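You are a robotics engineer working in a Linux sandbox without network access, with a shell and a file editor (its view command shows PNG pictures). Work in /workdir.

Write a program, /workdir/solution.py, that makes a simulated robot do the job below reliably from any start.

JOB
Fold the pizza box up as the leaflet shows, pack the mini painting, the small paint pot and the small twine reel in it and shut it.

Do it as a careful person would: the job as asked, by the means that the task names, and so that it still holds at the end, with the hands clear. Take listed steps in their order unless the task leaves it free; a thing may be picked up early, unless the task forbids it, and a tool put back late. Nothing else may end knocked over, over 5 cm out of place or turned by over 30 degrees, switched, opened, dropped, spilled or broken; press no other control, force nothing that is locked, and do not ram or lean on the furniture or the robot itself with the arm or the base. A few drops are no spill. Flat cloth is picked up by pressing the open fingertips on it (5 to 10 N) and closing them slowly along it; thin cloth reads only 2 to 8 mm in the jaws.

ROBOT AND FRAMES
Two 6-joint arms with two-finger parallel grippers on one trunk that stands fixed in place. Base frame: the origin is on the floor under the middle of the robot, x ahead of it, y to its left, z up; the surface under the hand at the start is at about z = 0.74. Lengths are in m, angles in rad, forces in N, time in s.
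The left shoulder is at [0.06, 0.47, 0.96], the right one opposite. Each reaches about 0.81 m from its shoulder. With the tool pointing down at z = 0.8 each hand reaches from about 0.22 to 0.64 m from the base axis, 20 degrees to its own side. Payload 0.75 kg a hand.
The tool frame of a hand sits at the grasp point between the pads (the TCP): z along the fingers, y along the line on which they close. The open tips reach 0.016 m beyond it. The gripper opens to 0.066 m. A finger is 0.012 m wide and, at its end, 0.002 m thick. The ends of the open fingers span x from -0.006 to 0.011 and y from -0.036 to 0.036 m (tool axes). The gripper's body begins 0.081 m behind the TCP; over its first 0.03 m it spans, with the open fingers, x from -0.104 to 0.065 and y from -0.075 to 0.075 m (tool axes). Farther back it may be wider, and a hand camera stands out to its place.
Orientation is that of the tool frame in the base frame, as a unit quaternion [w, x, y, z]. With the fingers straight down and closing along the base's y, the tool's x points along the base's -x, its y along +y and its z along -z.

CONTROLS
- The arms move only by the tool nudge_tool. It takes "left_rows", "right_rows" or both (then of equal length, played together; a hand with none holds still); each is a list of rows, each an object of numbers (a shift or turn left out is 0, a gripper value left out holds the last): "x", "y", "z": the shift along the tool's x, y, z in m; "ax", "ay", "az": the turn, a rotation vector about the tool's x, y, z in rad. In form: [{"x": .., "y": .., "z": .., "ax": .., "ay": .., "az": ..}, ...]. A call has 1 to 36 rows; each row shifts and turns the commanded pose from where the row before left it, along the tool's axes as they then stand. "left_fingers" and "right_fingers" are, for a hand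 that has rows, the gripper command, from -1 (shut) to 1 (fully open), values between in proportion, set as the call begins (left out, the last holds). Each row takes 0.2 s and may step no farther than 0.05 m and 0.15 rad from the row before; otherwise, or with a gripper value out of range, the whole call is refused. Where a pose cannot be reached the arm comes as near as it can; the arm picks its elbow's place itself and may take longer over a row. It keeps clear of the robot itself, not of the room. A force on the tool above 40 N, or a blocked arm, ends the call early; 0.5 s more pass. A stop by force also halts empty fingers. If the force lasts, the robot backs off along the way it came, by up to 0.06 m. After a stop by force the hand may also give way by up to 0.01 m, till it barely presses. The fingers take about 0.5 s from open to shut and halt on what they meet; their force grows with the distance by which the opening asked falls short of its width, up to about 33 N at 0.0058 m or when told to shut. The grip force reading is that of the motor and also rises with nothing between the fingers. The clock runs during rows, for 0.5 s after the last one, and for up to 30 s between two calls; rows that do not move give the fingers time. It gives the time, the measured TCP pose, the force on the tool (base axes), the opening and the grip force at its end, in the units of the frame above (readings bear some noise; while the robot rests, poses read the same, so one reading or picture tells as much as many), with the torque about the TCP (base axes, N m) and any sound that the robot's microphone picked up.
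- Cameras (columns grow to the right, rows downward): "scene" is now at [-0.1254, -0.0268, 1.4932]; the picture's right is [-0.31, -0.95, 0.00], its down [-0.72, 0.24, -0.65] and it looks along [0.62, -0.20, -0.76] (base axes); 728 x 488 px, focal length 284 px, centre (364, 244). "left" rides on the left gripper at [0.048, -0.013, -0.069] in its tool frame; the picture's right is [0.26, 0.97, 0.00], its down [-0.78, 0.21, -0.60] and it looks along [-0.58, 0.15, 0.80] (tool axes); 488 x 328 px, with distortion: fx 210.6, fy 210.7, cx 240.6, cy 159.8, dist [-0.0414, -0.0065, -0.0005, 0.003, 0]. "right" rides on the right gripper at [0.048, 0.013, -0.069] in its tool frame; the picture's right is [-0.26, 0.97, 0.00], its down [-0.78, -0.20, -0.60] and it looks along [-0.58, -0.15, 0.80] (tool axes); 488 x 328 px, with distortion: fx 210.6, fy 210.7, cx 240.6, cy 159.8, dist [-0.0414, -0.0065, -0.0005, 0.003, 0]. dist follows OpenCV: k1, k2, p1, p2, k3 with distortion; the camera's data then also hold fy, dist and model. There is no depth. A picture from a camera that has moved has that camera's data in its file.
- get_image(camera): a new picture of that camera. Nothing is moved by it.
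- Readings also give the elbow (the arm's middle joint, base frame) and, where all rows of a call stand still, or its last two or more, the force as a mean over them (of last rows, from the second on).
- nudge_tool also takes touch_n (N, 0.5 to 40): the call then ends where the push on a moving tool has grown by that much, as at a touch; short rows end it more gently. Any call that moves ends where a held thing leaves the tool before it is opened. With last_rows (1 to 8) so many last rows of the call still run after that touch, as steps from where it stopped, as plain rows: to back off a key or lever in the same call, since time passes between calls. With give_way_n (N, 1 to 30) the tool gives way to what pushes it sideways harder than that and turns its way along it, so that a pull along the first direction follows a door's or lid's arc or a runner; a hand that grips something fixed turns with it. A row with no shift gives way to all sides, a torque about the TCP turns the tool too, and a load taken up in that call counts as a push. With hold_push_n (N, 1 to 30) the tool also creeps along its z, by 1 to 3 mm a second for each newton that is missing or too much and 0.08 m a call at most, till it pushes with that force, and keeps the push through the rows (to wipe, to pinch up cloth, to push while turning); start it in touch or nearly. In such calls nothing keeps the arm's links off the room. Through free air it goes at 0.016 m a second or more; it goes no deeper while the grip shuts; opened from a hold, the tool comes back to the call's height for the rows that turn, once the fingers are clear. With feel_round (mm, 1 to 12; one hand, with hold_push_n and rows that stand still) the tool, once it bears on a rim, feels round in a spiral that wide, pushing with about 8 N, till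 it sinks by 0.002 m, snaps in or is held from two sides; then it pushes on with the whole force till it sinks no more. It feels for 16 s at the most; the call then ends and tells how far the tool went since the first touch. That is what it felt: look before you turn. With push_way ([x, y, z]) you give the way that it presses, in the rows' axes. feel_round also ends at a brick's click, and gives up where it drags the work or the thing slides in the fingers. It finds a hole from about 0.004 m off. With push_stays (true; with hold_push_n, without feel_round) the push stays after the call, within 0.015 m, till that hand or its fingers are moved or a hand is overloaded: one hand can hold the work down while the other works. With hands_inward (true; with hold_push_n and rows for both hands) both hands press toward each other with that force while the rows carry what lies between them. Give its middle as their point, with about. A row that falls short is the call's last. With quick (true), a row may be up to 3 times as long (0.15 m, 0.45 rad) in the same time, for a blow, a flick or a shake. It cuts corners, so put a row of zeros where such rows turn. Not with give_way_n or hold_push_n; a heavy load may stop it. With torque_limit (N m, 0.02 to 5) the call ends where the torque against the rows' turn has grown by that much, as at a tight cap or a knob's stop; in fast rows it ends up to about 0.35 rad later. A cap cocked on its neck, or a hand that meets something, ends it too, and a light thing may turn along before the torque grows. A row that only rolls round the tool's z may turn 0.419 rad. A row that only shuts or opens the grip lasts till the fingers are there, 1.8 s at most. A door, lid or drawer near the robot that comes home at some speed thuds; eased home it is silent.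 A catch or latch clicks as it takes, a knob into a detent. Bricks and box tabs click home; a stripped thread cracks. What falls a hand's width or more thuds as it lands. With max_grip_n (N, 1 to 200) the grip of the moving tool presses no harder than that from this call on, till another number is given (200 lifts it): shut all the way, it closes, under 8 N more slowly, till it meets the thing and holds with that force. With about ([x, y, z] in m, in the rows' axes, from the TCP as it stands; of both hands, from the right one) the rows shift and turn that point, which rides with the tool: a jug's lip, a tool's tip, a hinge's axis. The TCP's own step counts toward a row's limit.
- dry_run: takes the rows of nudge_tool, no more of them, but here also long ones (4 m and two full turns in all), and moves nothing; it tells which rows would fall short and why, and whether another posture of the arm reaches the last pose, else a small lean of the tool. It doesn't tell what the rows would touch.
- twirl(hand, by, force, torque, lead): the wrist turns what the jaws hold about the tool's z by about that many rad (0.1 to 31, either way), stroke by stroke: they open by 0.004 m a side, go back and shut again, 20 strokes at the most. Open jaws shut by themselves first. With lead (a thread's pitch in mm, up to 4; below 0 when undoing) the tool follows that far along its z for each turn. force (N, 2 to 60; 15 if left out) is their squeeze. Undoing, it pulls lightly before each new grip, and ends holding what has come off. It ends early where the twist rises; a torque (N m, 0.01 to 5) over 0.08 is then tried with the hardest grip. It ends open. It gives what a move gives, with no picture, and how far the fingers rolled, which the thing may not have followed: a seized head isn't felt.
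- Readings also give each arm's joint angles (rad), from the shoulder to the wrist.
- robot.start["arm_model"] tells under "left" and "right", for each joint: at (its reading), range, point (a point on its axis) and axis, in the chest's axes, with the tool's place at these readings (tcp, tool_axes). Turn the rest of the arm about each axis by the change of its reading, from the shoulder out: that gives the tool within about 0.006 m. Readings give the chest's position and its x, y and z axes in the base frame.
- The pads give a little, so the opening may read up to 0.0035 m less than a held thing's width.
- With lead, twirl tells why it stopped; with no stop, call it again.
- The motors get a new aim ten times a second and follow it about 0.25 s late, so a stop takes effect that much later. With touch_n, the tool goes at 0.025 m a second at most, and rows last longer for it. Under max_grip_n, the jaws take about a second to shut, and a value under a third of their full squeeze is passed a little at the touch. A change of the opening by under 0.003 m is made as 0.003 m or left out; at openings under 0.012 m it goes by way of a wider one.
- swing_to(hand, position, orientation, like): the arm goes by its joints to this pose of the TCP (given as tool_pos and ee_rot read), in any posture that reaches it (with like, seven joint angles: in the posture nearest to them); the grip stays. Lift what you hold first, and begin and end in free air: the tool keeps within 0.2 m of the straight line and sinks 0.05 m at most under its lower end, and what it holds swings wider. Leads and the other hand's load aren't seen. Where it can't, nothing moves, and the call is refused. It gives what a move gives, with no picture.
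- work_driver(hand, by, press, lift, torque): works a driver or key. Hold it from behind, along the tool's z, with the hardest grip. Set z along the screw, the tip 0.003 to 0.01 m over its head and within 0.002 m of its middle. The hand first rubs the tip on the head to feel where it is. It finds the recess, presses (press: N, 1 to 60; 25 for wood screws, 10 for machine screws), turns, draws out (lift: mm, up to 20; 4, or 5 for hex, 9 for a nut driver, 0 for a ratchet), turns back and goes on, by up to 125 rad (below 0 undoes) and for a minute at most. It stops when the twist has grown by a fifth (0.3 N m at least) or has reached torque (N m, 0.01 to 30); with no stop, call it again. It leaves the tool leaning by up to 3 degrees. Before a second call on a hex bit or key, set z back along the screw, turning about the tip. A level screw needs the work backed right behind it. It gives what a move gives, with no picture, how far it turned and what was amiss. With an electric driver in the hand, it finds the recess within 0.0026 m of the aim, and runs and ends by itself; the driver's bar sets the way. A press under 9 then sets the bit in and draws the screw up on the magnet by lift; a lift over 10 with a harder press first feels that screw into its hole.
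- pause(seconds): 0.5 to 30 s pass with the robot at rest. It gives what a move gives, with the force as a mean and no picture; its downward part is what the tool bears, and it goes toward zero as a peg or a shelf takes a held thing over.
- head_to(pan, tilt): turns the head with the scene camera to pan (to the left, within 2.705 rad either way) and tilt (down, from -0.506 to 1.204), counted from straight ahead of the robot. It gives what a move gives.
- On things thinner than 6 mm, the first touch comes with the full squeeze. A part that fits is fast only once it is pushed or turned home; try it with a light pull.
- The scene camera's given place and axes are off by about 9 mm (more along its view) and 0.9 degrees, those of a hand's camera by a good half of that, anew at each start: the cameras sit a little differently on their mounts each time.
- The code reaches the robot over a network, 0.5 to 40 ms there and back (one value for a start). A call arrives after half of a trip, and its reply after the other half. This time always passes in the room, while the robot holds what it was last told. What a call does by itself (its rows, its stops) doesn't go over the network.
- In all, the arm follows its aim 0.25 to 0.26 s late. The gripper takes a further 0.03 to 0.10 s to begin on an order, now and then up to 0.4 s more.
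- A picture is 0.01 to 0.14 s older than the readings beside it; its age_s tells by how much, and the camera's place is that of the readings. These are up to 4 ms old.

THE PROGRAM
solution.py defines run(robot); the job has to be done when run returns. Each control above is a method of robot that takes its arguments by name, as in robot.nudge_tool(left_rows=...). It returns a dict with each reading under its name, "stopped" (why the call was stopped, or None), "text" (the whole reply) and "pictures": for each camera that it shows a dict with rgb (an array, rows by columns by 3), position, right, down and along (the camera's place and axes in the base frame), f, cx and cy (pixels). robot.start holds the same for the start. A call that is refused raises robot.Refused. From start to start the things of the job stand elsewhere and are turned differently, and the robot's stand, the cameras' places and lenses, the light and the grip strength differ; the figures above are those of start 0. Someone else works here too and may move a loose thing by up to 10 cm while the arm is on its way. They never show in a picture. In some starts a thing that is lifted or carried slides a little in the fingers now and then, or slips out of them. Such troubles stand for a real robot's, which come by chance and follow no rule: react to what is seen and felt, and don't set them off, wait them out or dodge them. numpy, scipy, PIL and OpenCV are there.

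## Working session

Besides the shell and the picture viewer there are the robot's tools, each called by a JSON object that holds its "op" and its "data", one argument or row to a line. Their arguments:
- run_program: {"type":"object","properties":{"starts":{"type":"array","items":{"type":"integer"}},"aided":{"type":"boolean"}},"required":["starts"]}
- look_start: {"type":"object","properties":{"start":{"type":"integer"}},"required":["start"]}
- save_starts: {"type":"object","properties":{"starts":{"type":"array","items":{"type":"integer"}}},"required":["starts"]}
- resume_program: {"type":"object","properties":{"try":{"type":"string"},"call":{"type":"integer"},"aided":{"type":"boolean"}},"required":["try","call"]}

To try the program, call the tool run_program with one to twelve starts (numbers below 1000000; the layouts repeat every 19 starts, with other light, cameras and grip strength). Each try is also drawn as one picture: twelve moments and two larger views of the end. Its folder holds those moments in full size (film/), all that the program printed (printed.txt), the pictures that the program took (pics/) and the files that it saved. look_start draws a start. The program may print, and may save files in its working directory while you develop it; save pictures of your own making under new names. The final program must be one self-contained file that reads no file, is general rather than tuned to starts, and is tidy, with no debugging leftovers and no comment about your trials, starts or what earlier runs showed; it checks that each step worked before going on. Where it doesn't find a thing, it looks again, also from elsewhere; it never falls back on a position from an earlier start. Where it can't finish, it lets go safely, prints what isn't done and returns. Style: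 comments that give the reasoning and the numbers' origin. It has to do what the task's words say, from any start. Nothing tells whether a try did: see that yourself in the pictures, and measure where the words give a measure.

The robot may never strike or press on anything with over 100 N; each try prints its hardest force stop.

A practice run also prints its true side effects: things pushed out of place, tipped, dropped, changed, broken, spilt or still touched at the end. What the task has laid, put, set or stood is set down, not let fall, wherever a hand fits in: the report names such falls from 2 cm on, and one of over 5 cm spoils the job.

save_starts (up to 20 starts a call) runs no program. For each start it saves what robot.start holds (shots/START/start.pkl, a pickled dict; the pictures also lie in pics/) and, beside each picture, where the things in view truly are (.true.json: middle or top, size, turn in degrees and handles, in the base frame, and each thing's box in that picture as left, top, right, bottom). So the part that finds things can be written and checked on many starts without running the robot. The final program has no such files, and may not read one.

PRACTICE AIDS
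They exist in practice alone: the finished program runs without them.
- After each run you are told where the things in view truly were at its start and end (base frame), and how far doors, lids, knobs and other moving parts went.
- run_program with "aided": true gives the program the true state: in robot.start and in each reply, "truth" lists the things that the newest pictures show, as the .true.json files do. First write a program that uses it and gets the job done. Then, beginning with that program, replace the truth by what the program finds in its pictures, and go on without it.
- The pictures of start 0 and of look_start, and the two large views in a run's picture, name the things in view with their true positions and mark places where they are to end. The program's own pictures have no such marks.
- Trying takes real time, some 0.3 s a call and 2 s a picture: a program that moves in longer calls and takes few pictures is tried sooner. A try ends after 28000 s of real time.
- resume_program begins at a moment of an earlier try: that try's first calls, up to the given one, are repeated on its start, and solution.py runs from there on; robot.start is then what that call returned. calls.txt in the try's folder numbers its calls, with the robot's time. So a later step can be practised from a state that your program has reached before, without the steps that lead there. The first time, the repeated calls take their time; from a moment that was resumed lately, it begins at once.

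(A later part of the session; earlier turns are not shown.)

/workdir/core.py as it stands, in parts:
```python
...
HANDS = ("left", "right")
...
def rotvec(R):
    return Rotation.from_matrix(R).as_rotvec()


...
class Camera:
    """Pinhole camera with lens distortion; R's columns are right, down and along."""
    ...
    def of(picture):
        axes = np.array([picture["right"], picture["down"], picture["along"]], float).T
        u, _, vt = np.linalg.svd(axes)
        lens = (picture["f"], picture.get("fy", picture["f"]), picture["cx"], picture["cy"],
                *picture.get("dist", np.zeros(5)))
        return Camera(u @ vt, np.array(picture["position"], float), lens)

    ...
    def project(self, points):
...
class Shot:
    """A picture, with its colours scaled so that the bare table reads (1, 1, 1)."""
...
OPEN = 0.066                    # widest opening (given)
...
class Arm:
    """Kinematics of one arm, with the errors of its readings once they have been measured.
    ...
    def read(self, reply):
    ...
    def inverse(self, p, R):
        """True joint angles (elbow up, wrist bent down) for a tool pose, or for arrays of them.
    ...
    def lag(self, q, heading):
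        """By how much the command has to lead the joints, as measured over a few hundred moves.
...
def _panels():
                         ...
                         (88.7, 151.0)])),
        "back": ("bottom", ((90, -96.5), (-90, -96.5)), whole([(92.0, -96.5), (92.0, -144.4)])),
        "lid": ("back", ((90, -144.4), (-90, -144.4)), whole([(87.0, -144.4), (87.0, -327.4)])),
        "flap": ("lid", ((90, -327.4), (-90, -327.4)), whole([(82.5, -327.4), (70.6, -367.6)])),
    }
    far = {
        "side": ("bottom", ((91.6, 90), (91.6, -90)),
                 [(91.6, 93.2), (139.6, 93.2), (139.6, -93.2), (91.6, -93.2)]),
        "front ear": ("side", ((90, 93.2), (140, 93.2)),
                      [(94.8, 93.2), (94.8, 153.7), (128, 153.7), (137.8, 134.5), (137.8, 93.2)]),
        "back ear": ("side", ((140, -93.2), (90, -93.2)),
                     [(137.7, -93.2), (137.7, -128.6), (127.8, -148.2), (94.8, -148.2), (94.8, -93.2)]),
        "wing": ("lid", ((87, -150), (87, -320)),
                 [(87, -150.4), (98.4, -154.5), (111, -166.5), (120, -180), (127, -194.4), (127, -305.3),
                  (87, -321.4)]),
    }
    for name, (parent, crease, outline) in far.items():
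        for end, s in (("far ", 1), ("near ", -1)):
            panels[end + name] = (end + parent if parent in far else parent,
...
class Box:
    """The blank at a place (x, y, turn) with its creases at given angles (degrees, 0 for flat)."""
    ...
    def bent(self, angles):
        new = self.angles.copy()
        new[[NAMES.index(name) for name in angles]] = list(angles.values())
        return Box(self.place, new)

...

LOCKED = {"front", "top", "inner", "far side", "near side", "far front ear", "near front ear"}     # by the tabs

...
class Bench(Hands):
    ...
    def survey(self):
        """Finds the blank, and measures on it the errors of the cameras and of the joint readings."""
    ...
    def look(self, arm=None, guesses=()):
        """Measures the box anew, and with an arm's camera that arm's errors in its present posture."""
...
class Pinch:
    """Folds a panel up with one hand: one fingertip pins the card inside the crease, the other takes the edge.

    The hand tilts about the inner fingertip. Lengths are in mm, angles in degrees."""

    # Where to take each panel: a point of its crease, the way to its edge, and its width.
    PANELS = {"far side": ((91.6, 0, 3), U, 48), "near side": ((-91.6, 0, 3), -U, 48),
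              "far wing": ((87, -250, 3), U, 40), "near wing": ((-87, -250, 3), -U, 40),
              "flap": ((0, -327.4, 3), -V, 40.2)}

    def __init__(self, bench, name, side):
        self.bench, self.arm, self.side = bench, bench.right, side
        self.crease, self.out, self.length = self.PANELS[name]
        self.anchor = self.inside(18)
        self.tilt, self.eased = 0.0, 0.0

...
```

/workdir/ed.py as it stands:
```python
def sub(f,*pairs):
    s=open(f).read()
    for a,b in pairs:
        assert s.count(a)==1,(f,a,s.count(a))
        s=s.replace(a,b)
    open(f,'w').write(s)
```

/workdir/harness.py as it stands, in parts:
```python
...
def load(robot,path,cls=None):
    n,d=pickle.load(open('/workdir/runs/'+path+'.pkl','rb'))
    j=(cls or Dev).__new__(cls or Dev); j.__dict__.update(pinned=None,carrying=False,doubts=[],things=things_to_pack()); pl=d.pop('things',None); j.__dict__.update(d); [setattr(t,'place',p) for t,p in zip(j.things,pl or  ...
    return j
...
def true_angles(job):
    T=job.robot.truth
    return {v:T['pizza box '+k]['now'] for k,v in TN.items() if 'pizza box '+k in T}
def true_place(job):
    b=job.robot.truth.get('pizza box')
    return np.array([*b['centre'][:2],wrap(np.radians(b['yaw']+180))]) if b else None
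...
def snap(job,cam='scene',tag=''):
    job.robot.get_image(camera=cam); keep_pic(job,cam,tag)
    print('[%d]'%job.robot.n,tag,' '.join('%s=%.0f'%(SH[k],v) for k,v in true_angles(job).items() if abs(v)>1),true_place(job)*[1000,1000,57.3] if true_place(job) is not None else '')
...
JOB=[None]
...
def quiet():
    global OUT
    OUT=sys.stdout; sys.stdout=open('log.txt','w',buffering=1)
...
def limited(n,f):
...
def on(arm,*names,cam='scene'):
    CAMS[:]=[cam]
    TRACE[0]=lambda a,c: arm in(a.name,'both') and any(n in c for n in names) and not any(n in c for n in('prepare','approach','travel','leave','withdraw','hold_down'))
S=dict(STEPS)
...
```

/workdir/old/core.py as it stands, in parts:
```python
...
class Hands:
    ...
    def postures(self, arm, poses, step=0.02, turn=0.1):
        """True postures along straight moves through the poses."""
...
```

View /workdir/runs/117_start206/film.png

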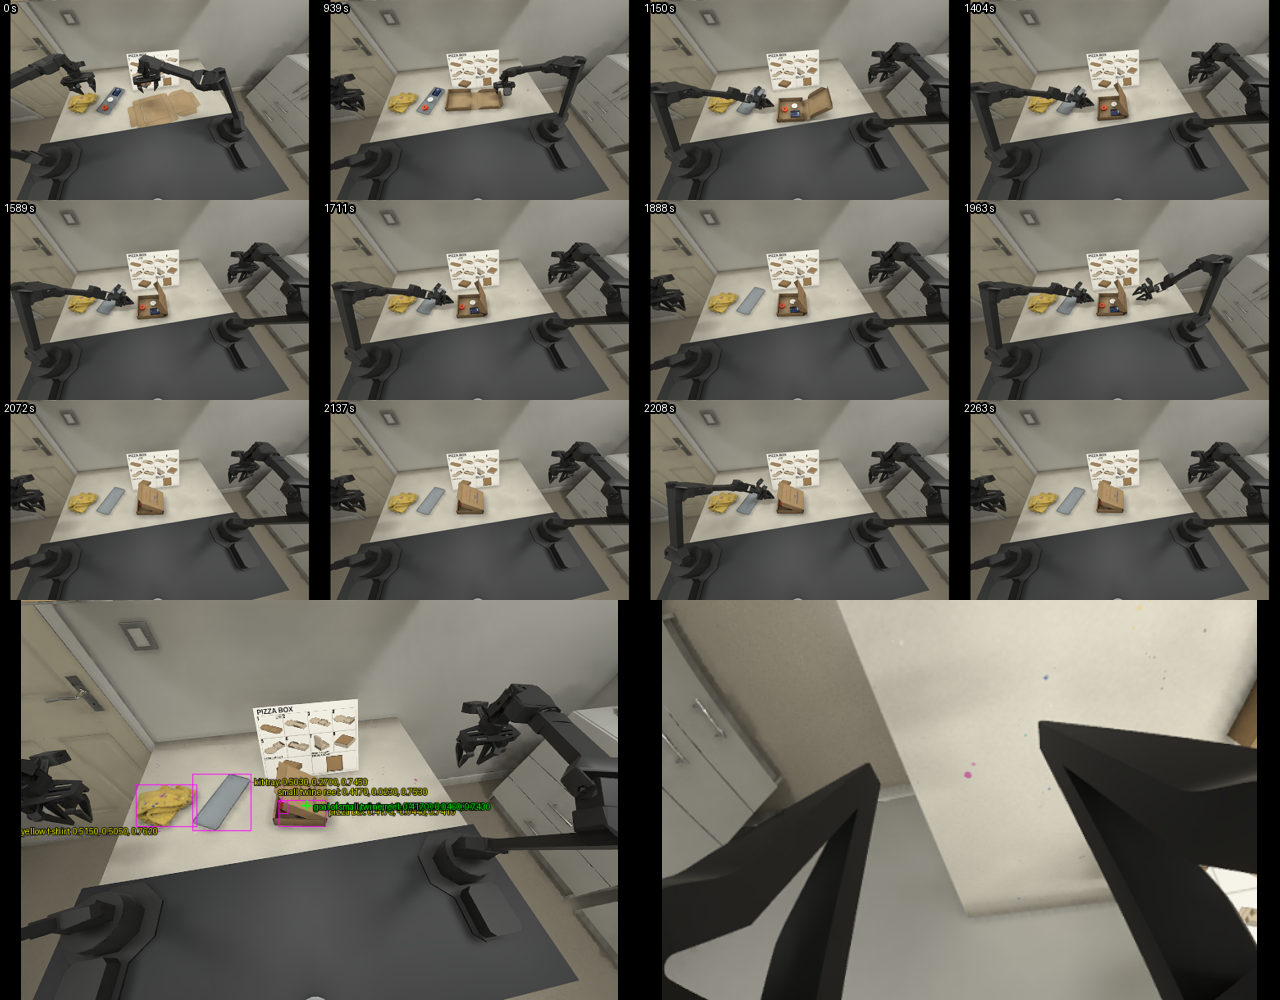

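```bash
cd /workdir; ls runs/117_start206 | head; ls runs/117_start206/pics | wc -l; ls runs/117_start206/pics | tail -30; sed -n 1,3p runs/117_start206/calls.txt | cut -c1-300; du -sh runs; df -h /workdir | tail -1
```

```text
calls.txt
film
film.png
pics
printed.txt
solution.py
532
919_scene.json
919_scene.png
921_scene.json
921_scene.png
922_left.json
922_left.png
925_scene.json
925_scene.png
926_right.json
926_right.png
954_scene.json
954_scene.png
956_scene.json
956_scene.png
957_left.json
957_left.png
960_scene.json
960_scene.png
961_right.json
961_right.png
987_scene.json
987_scene.png
989_scene.json
989_scene.png
990_left.json
990_left.png
993_scene.json
993_scene.png
994_right.json
994_right.png
1 1.4 s swing_to
2 3.6 s swing_to
3 3.6 s get_image
9.1G	runs
/dev/vda        252G   11G   71G  13% /
```

```bash
cd /workdir; cat > strip.py <<'E'
"""strip.py run t0 t1 [cams]: montage of the program's pictures between two robot times"""
import sys,re,glob,json,cv2,numpy as np
from core import Camera
run,t0,t1=sys.argv[1],float(sys.argv[2]),float(sys.argv[3]); cams=sys.argv[4].split(',') if len(sys.argv)>4 else ['scene']
cx,cy=[float(a) for a in sys.argv[5].split(',')] if len(sys.argv)>5 else (0.37,-0.1)
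T={int(l.split()[0]):float(l.split()[1]) for l in open(f'runs/{run}/calls.txt')}
P=[]
for f in sorted(glob.glob(f'runs/{run}/pics/*.png'),key=lambda f:int(f.split('/')[-1].split('_')[0])):
    n,c=f.split('/')[-1][:-4].split('_'); n=int(n)
    if c not in cams or not t0<=T.get(n,0)<=t1: continue
    im=cv2.imread(f); p=json.load(open(f[:-4]+'.json'))
    if c=='scene':
        q=Camera.of(p).project(np.array([cx,cy,0.81])); k=p['f']*0.33
        M=np.array([[k/244,0,q[0]-k],[0,k/244,q[1]-k*328/488]])
        im=cv2.warpAffine(im,M,(488,328),flags=cv2.INTER_CUBIC|cv2.WARP_INVERSE_MAP)
    else: im=im[::-1,::-1].copy()
    cv2.putText(im,'%d %s %.0fs'%(n,c,T[n]),(4,16),0,0.55,(0,0,255),2); P.append(im)
P=P[:16]; w=4 if len(P)>6 else 3; P+=[P[0]*0]*(-len(P)%w)
cv2.imwrite('tmp/s.png',np.vstack([np.hstack(P[i:i+w]) for i in range(0,len(P),w)]))
E
python3 strip.py 117_start206 1140 1330 scene,left,right 0.38,-0.08; awk '$2>1140 && $2<1290' runs/117_start206/calls.txt | awk '{printf "%s:%s:%s ", $1,$2,substr($4,1,3)}'
```

```text
779:1140.3:nud 780:1145.4:nud 781:1145.4:get 782:1145.8:get 783:1146.0:get 784:1146.1:get 785:1150.3:nud 786:1150.3:get 787:1150.3:get 788:1151.6:nud 789:1154.8:nud 790:1154.8:get 791:1154.8:get 792:1156.2:nud 793:1158.5:nud 794:1161.0:nud 795:1165.1:nud 796:1166.7:nud 797:1168.4:nud 798:1175.1:nud 799:1176.0:nud 800:1178.9:nud 801:1179.8:nud 802:1180.7:nud 803:1181.7:nud 804:1182.6:nud 805:1183.9:nud 806:1184.8:nud 807:1185.9:nud 808:1187.0:nud 809:1188.1:nud 810:1189.2:nud 811:1190.1:nud 812:1192.0:nud 813:1193.2:nud 814:1195.5:nud 815:1196.6:nud 816:1197.9:nud 817:1199.2:nud 818:1203.8:nud 819:1208.6:nud 820:1208.6:get 821:1215.3:nud 822:1215.3:get 823:1215.3:get 824:1216.6:nud 825:1221.0:nud 826:1221.0:get 827:1221.0:get 828:1222.3:nud 829:1224.6:nud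 830:1225.9:nud 831:1228.4:nud 832:1230.1:nud 833:1231.8:nud 834:1239.2:nud 835:1240.1:nud 836:1243.0:nud 837:1244.0:nud 838:1245.3:nud 839:1246.2:nud 840:1247.3:nud 841:1248.6:nud 842:1249.7:nud 843:1250.8:nud 844:1251.7:nud 845:1253.6:nud 846:1254.7:nud 847:1257.0:nud 848:1258.2:nud 849:1259.5:nud 850:1260.8:nud 851:1265.4:nud 852:1270.2:nud 853:1270.2:get 854:1277.4:nud 855:1277.4:get 856:1277.5:get 857:1278.8:nud 858:1283.1:nud 859:1283.1:get 860:1283.2:get 861:1284.4:nud 862:1286.7:nud 863:1288.1:nud 
```

View /workdir/tmp/s.png

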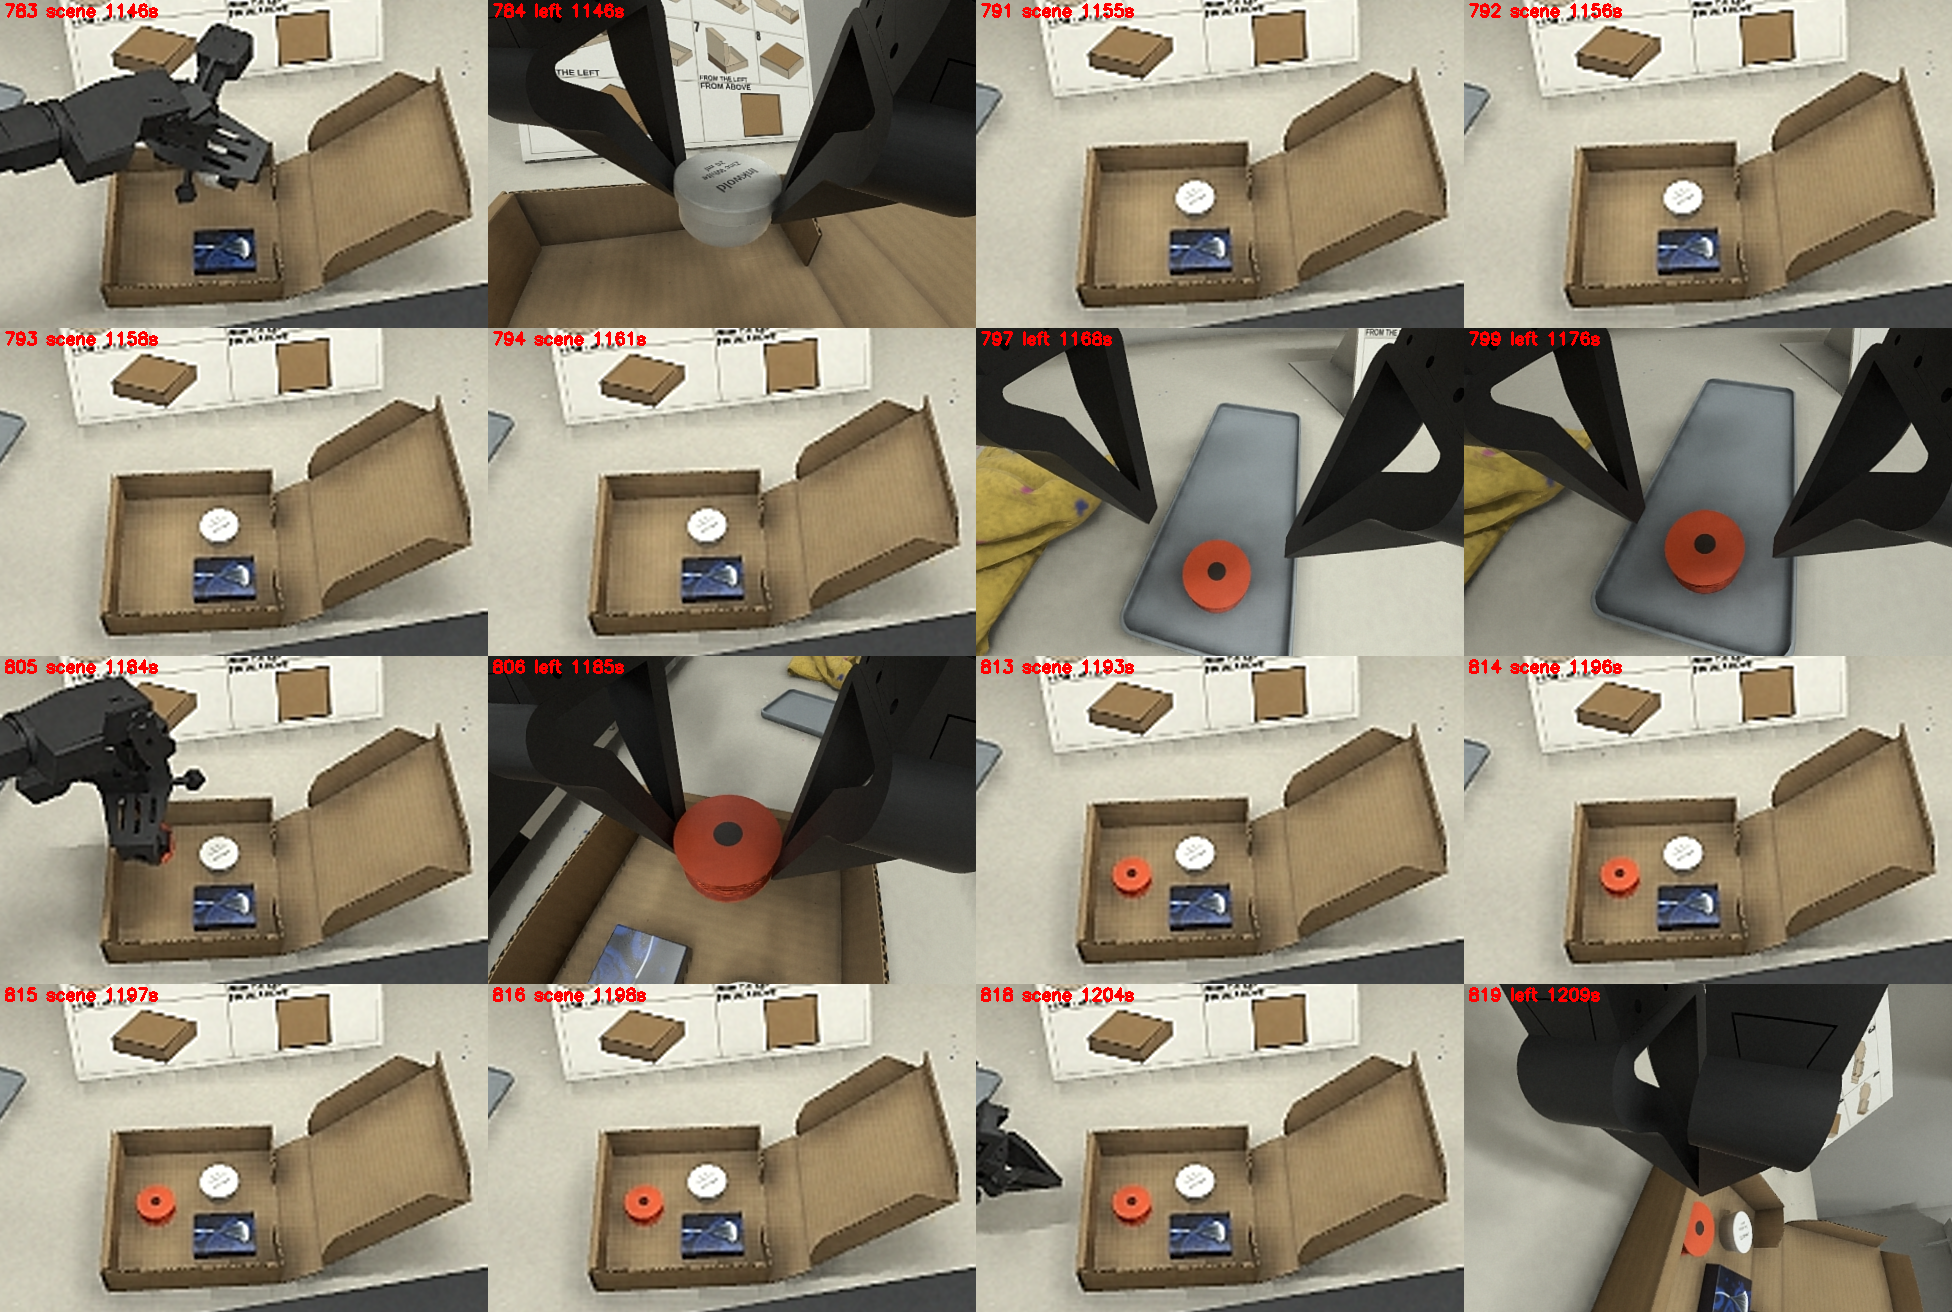

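```bash
cd /workdir; python3 - <<'E'
from ed import sub
sub('strip.py',("""for f in sorted(glob.glob(f'runs/{run}/pics/*.png'),key=lambda f:int(f.split('/')[-1].split('_')[0])):
    n,c=f.split('/')[-1][:-4].split('_'); n=int(n)
""","""G=[int(l.split()[0]) for l in open(f'runs/{run}/calls.txt') if 'get_image' in l]
F=[f for f in sorted(glob.glob(f'runs/{run}/pics/*.png'),key=lambda f:int(f.split('/')[-1].split('_')[0])) if int(f.split('/')[-1].split('_')[0])]
print(len(G),len(F))
for n,f in zip(G,F):
    c=f.split('/')[-1][:-4].split('_')[1]
"""))
E
python3 strip.py 117_start206 1150 1400 scene,left,right 0.38,-0.06
```

```text
263 263
```

View /workdir/tmp/s.png

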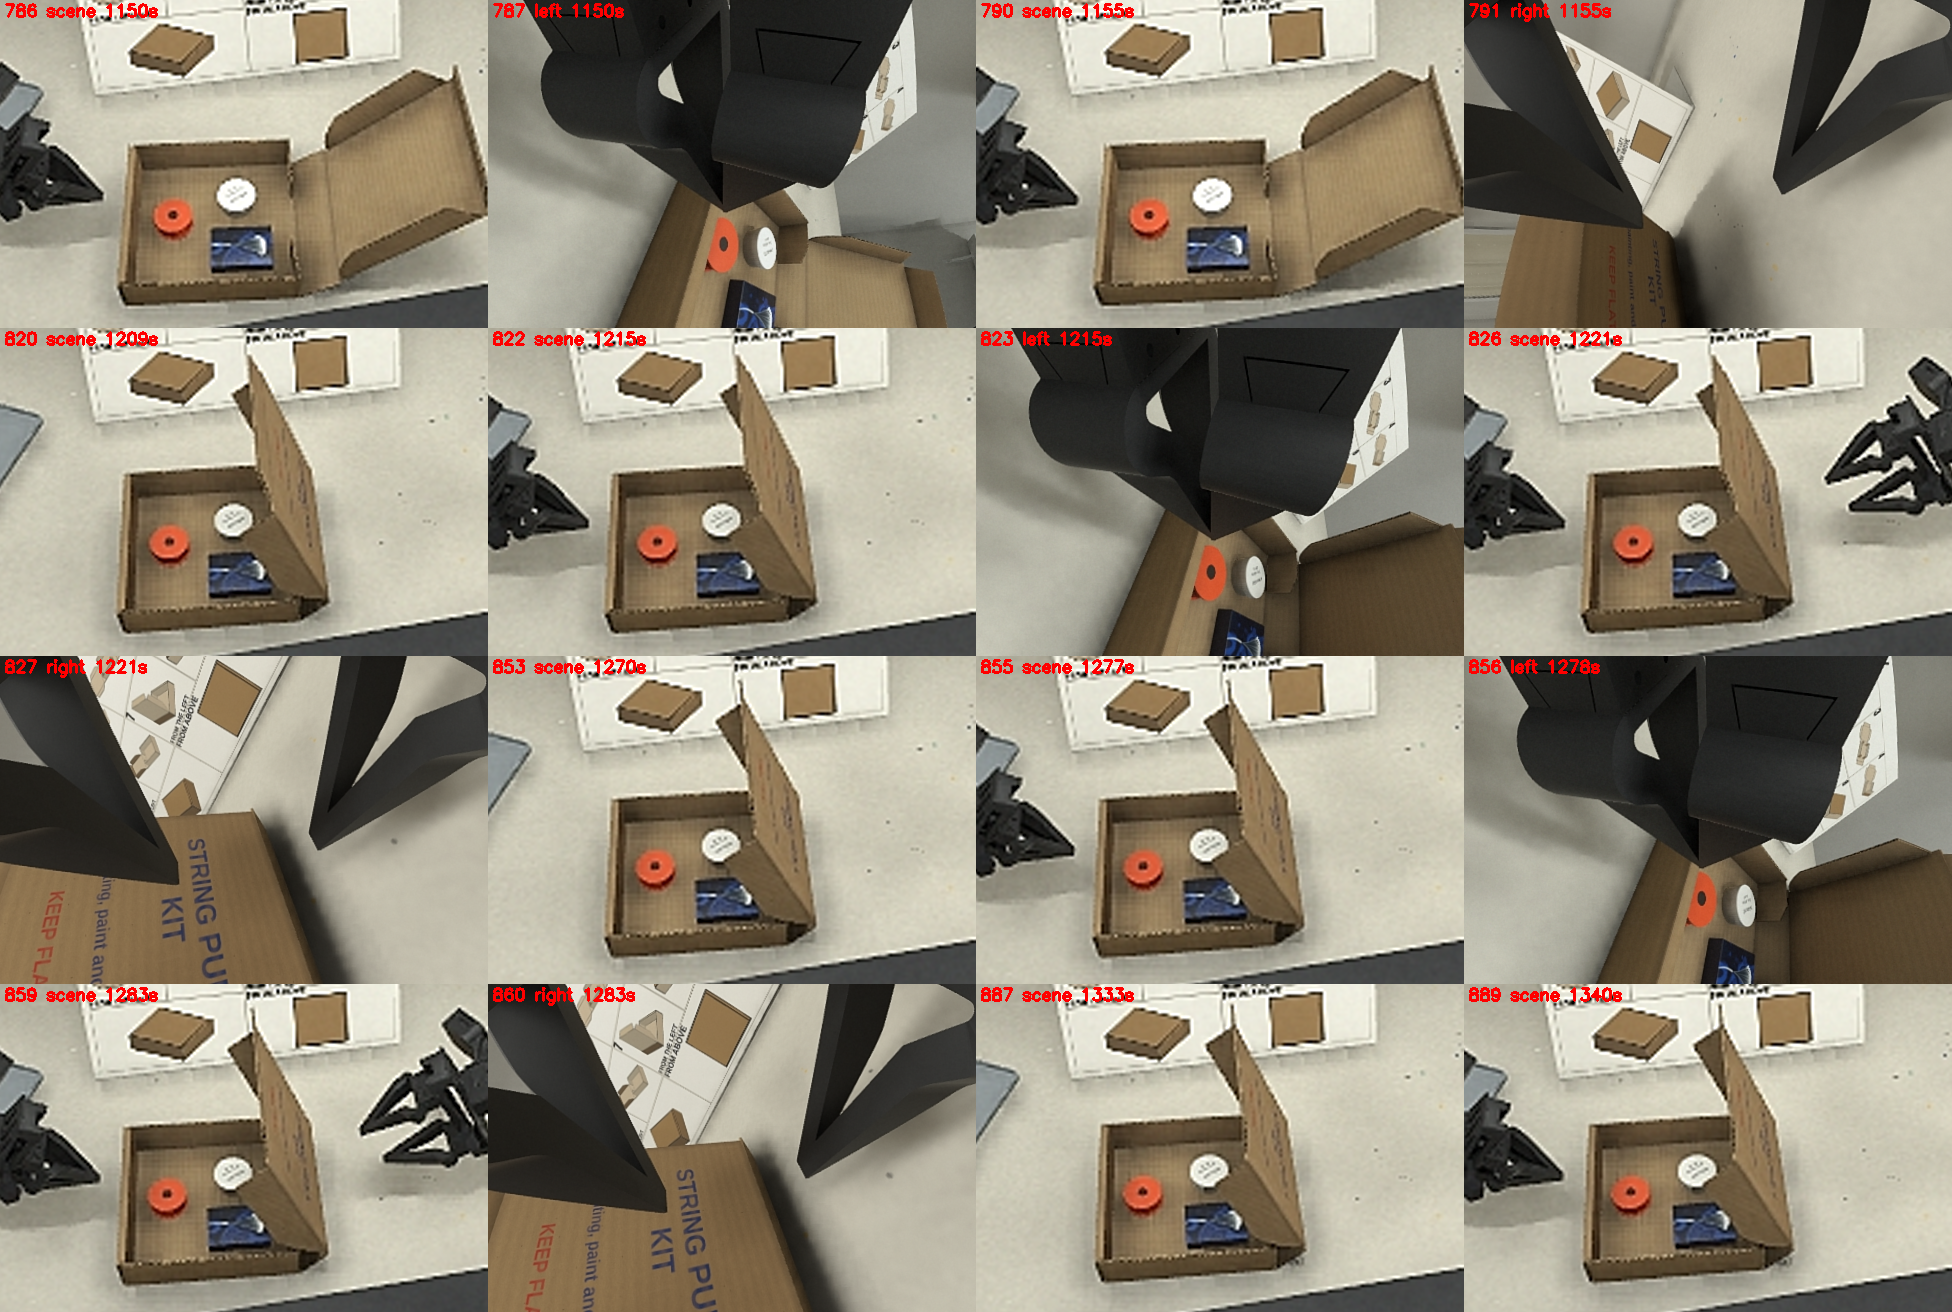

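```bash
cd /workdir; cat runs/117_start206/pics/000_left.json | head -c 700; echo; ls runs/117_start206/pics | head -8; ls shots | head -40 | tr '\n' ' '; python3 strip.py 117_start193 1190 1400 scene,left 0.38,-0.13; cp tmp/s.png tmp/s193.png;  python3 strip.py 117_start192 575 830 scene,left 0.38,-0.03; cp tmp/s.png tmp/s192.png
```

```text
{"position": [0.3199, 0.2882, 1.0841], "right": [-0.2547, 0.9669, 0.0101], "down": [0.7833, 0.2001, 0.5885], "along": [0.5671, 0.1579, -0.8084], "f": 210.6, "cx": 240.6, "cy": 159.8, "fy": 210.7, "dist": [-0.0414, -0.0065, -0.0005, 0.003, 0], "model": "radial", "age_s": 0.02}
000_left.json
000_left.png
000_right.json
000_right.png
000_scene.json
000_scene.png
003_scene.json
003_scene.png
0 1 10 11 12 13 14 15 16 17 18 2 3 4 5 6 7 8 9 318 318
218 218
```

View /workdir/tmp/s193.png

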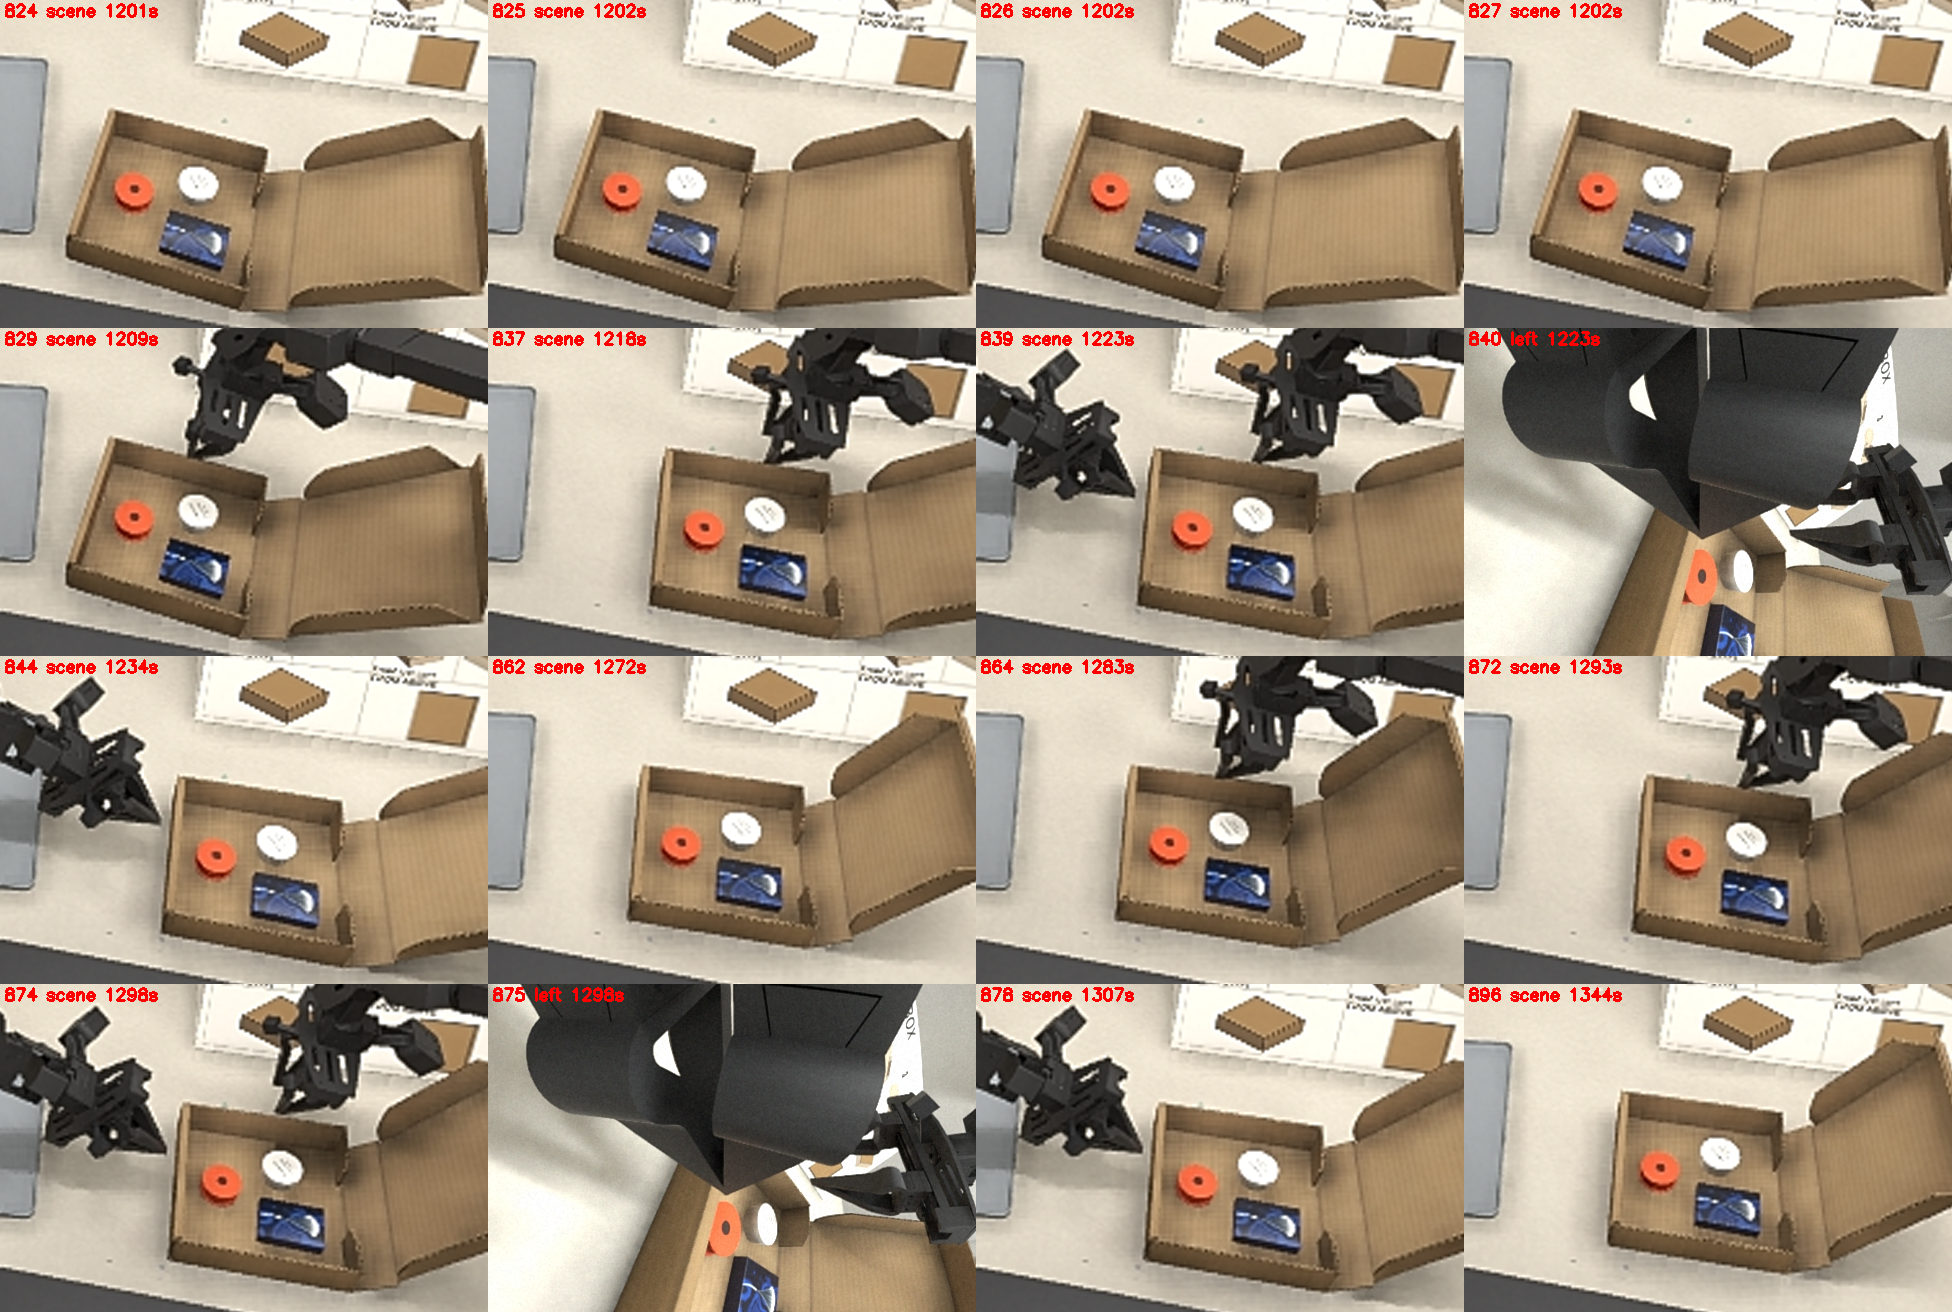

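View /workdir/tmp/s192.png

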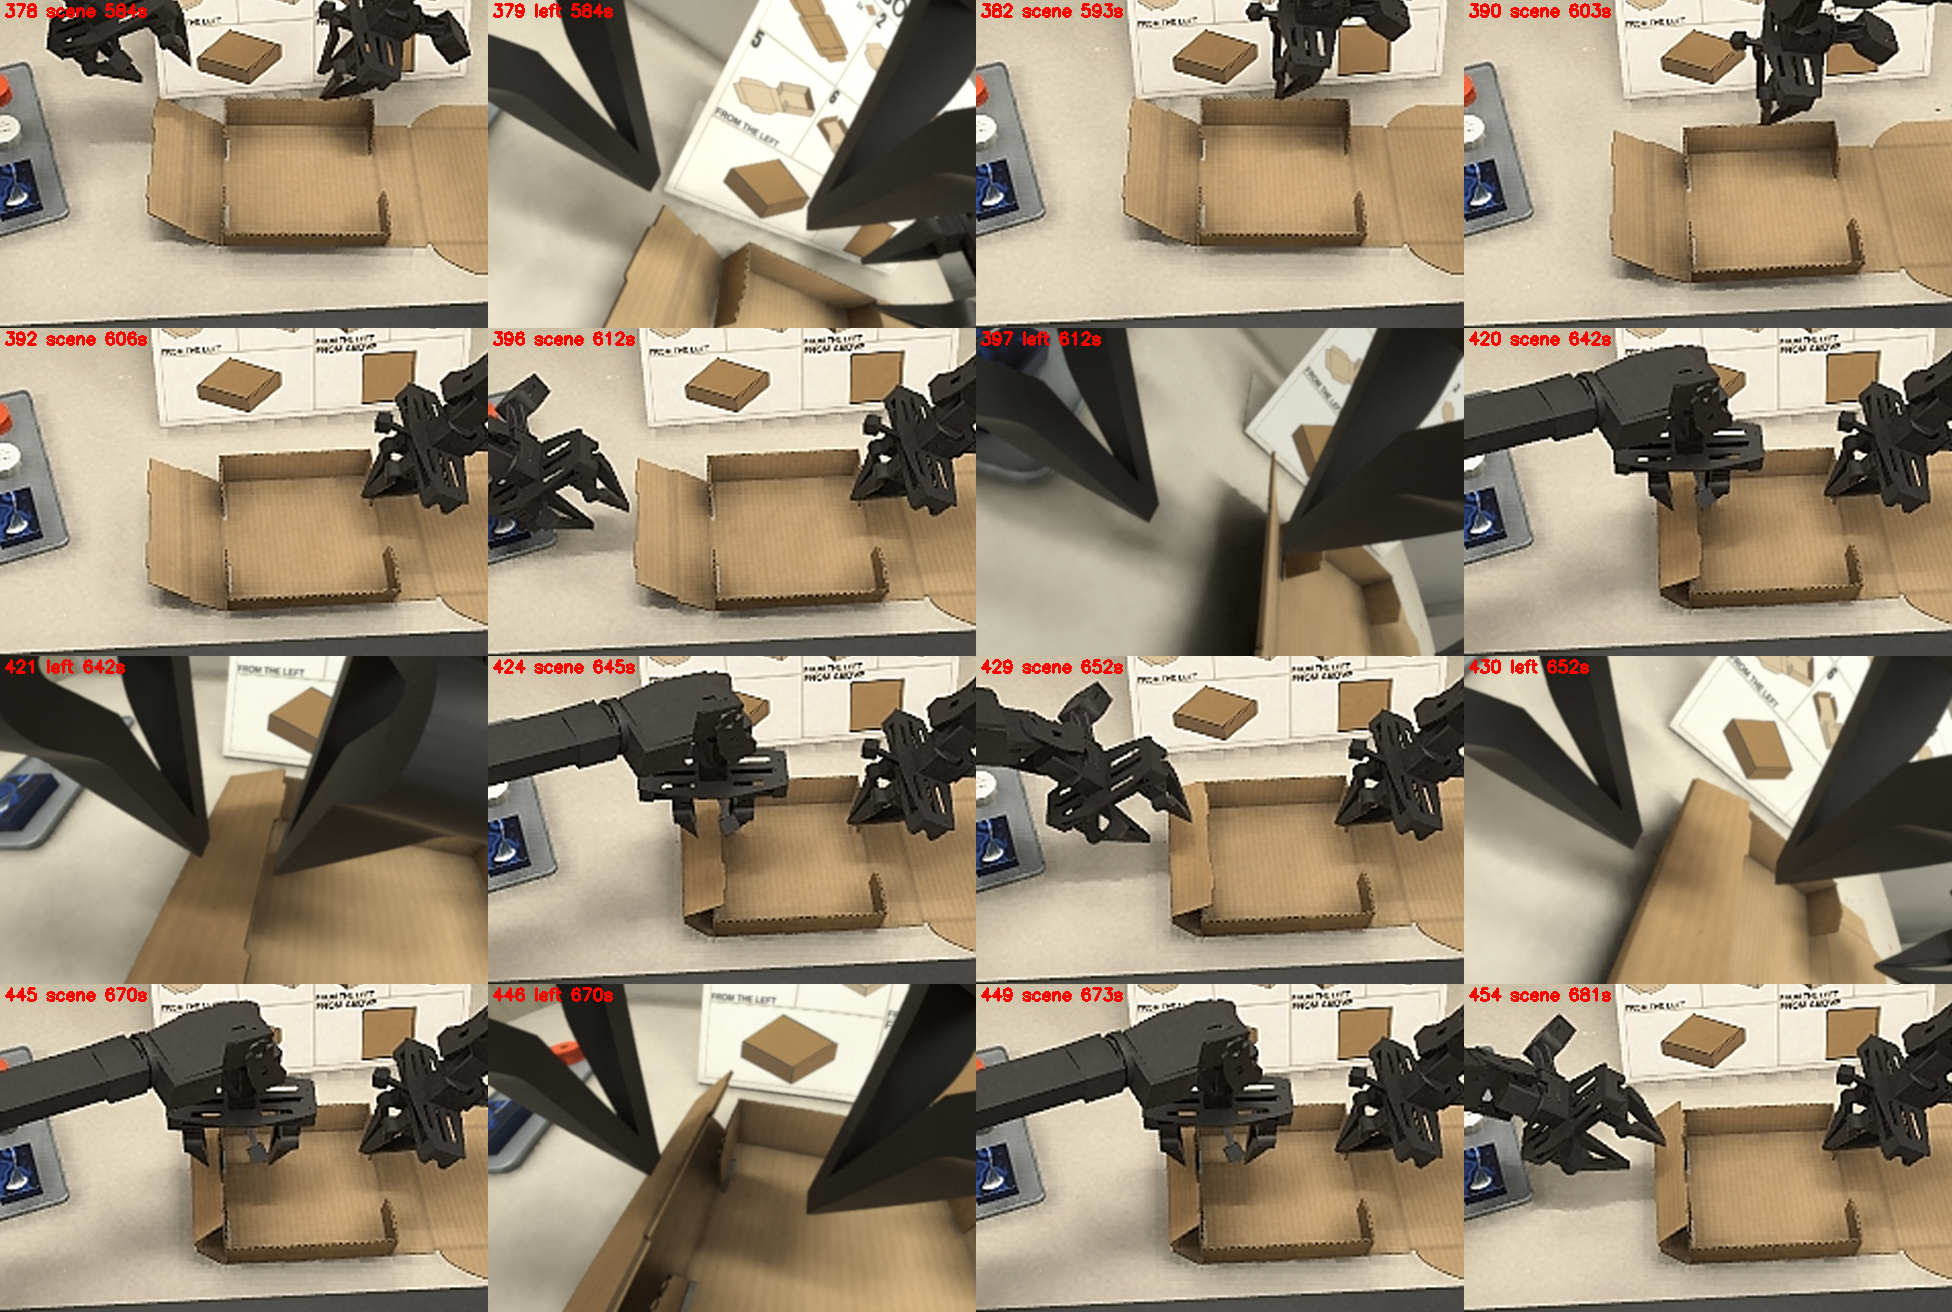

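```bash
cd /workdir; cat > rebuild.py <<'E'
"""rebuild.py run: redo the survey of a plain run offline -> runs/run/survey.pkl"""
import sys,glob,json,pickle,cv2,numpy as np
from core import *
def pic(f):
    p=json.load(open(f[:-4]+'.json')); p['rgb']=cv2.imread(f)[...,::-1].copy(); return p
class R: pass
class Off(Job):
    def play(s,arm,postures,width=None,**k):
        q=postures[-1]; arm.goal=q[0] if isinstance(q,tuple) else q
    def swing(s,arm,p,R): arm.goal=arm.inverse(p,R)
    def shot(s,name):
        f=s.F.pop(0); assert name in f,(name,f); p=pic(f); arm=s.arms.get(name)
        if not arm: return Shot(name,p)
        c=Camera.of(p); R=c.R@arm.given_camera.R.T
        return Shot(name,p,arm.inverse(c.t-R@arm.given_camera.t,R),OPEN)
for run in sys.argv[1:]:
    r=R(); r.start=pickle.load(open('shots/%d/start.pkl'%(int(run.split('start')[1])%19),'rb'))
    j=Off(r)
    for n,a in j.arms.items(): a.given_camera.lens=Camera.of(pic(f'runs/{run}/pics/000_{n}.png')).lens
    j.F=[f for f in sorted(glob.glob(f'runs/{run}/pics/*.png'),key=lambda f:int(f.split('/')[-1].split('_')[0])) if int(f.split('/')[-1].split('_')[0])]
    j.survey(); del j.F; j.robot=None
    print(run,j.box.place,[np.round(a.offsets,3) for a in j.arms.values()],[np.round(a.given_camera.t,4) for a in j.arms.values()])
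    pickle.dump((0,{k:[t.place for t in v] if k=='things' else v for k,v in j.__dict__.items()}),open(f'runs/{run}/survey.pkl','wb'))
E
python3 rebuild.py 117_start192 117_start193 117_start195 117_start206
python3 - <<'E'
import pickle,numpy as np,sys
sys.path.insert(0,'/workdir')
from core import *
for s in (0,2,5,16):
    st=pickle.load(open('/workdir/shots/%d/start.pkl'%s,'rb'))
    print([ (np.round(Arm(n,st).given_camera.t,4), np.round(rotvec(Arm(n,st).given_camera.R),3)) for n in HANDS])
E
cat >> harness.py <<'E'

def adopt(robot,run,n,angles):
    """takes up a plain run (see rebuild.py) at its call n; angles are rough"""
    quiet(); j=load(robot,run+'/survey'); j.robot.n=n; JOB[0]=j; j.time=robot.start['time']
    for a in j.arms.values():
        a.read(robot.start); a.aim=a.joints+a.lag(a.joints,0); a.goal=a.joints+a.offsets; a.lost=True; a.heading=np.zeros(6)
    for c in('left','right','scene'): j.robot.get_image(camera=c)
    j.box=Box(true_place(j)).bent({**angles,**true_angles(j)})
    print('adopted',true_angles(j)); j.look(None,[{}]); snap(j,'scene','adopted')
    return j
def attempt(j,f):
    try: f(j)
    except (Stuck,Stopped,j.robot.Refused) as e: print('FAILED',repr(e),traceback.format_exc()[-500:] if not isinstance(e,Stuck) else '')
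    snap(j,'scene','end'); print(''.join(open('log.txt').readlines()[-2:]),file=OUT)
EARS={s+e:88 for s in('far','near') for e in(' front ear',' back ear')}
AT_RF={'far side':84,'near side':82,**EARS,'front':37}
AT_PACK={'far side':89,'near side':89,**EARS,'front':90,'top':81,'inner':98,'far wing':90,'near wing':90,'flap':52,'back':35,'lid':10}
E
```

```text
117_start192 [ 0.33218862 -0.05938788 -0.40223273] [array([ 0.012,  0.006, -0.006, -0.042, -0.018,  0.003]), array([-0.005,  0.006, -0.009, -0.039,  0.035,  0.023])] [array([ 0.0487, -0.013 , -0.0701]), array([ 0.0477,  0.0125, -0.0686])]
117_start193 [ 0.41039285 -0.15569532  0.1425443 ] [array([-0.027,  0.   , -0.01 ,  0.031,  0.013, -0.05 ]), array([-0.03 , -0.002, -0.004,  0.059,  0.07 ,  0.015])] [array([ 0.048 , -0.0115, -0.0698]), array([ 0.0478,  0.0127, -0.0686])]
117_start195 [ 0.29106596 -0.19928697 -0.06188346] [array([ 0.015, -0.   ,  0.006, -0.07 , -0.034, -0.047]), array([-0.017, -0.002,  0.007,  0.   ,  0.025, -0.02 ])] [array([ 0.0473, -0.0116, -0.0699]), array([ 0.0475,  0.0127, -0.0683])]
117_start206 [ 0.34816976 -0.06795879  0.14052277] [array([ 0.027, -0.012,  0.001, -0.09 , -0.003,  0.03 ]), array([-0.015,  0.   , -0.002,  0.006,  0.028, -0.031])] [array([ 0.0486, -0.013 , -0.0701]), array([ 0.0479,  0.0125, -0.0687])]
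[(array([ 0.0486, -0.0136, -0.0701]), array([-0.545, -0.419,  1.262])), (array([ 0.0474,  0.0124, -0.0683]), array([-0.449, -0.583,  1.76 ]))]
[(array([ 0.0487, -0.013 , -0.0701]), array([-0.547, -0.418,  1.263])), (array([ 0.0477,  0.0125, -0.0686]), array([-0.45 , -0.581,  1.757]))]
[(array([ 0.0473, -0.0116, -0.0699]), array([-0.544, -0.418,  1.263])), (array([ 0.0475,  0.0127, -0.0683]), array([-0.446, -0.583,  1.76 ]))]
[(array([ 0.0486, -0.013 , -0.0701]), array([-0.545, -0.418,  1.262])), (array([ 0.0479,  0.0125, -0.0687]), array([-0.45 , -0.581,  1.758]))]
```

```bash
cd /workdir; cat > solution.py <<'E'
import sys; sys.path.insert(0,'/workdir')
from harness import *
def run(robot):
    t=robot.start['time']
    if t<700:
        j=adopt(robot,'117_start192',379,AT_RF); on('left','roll_front','click_home',cam='hand'); attempt(j,limited(2,S['roll']))
    else:
        j=adopt(robot,*(('117_start206',784) if t<1170 else ('117_start193',827)),AT_PACK); on('both','shut_lid',cam='scene'); attempt(j,limited(1,S['lid']))
E
```

```text
(no output)
```

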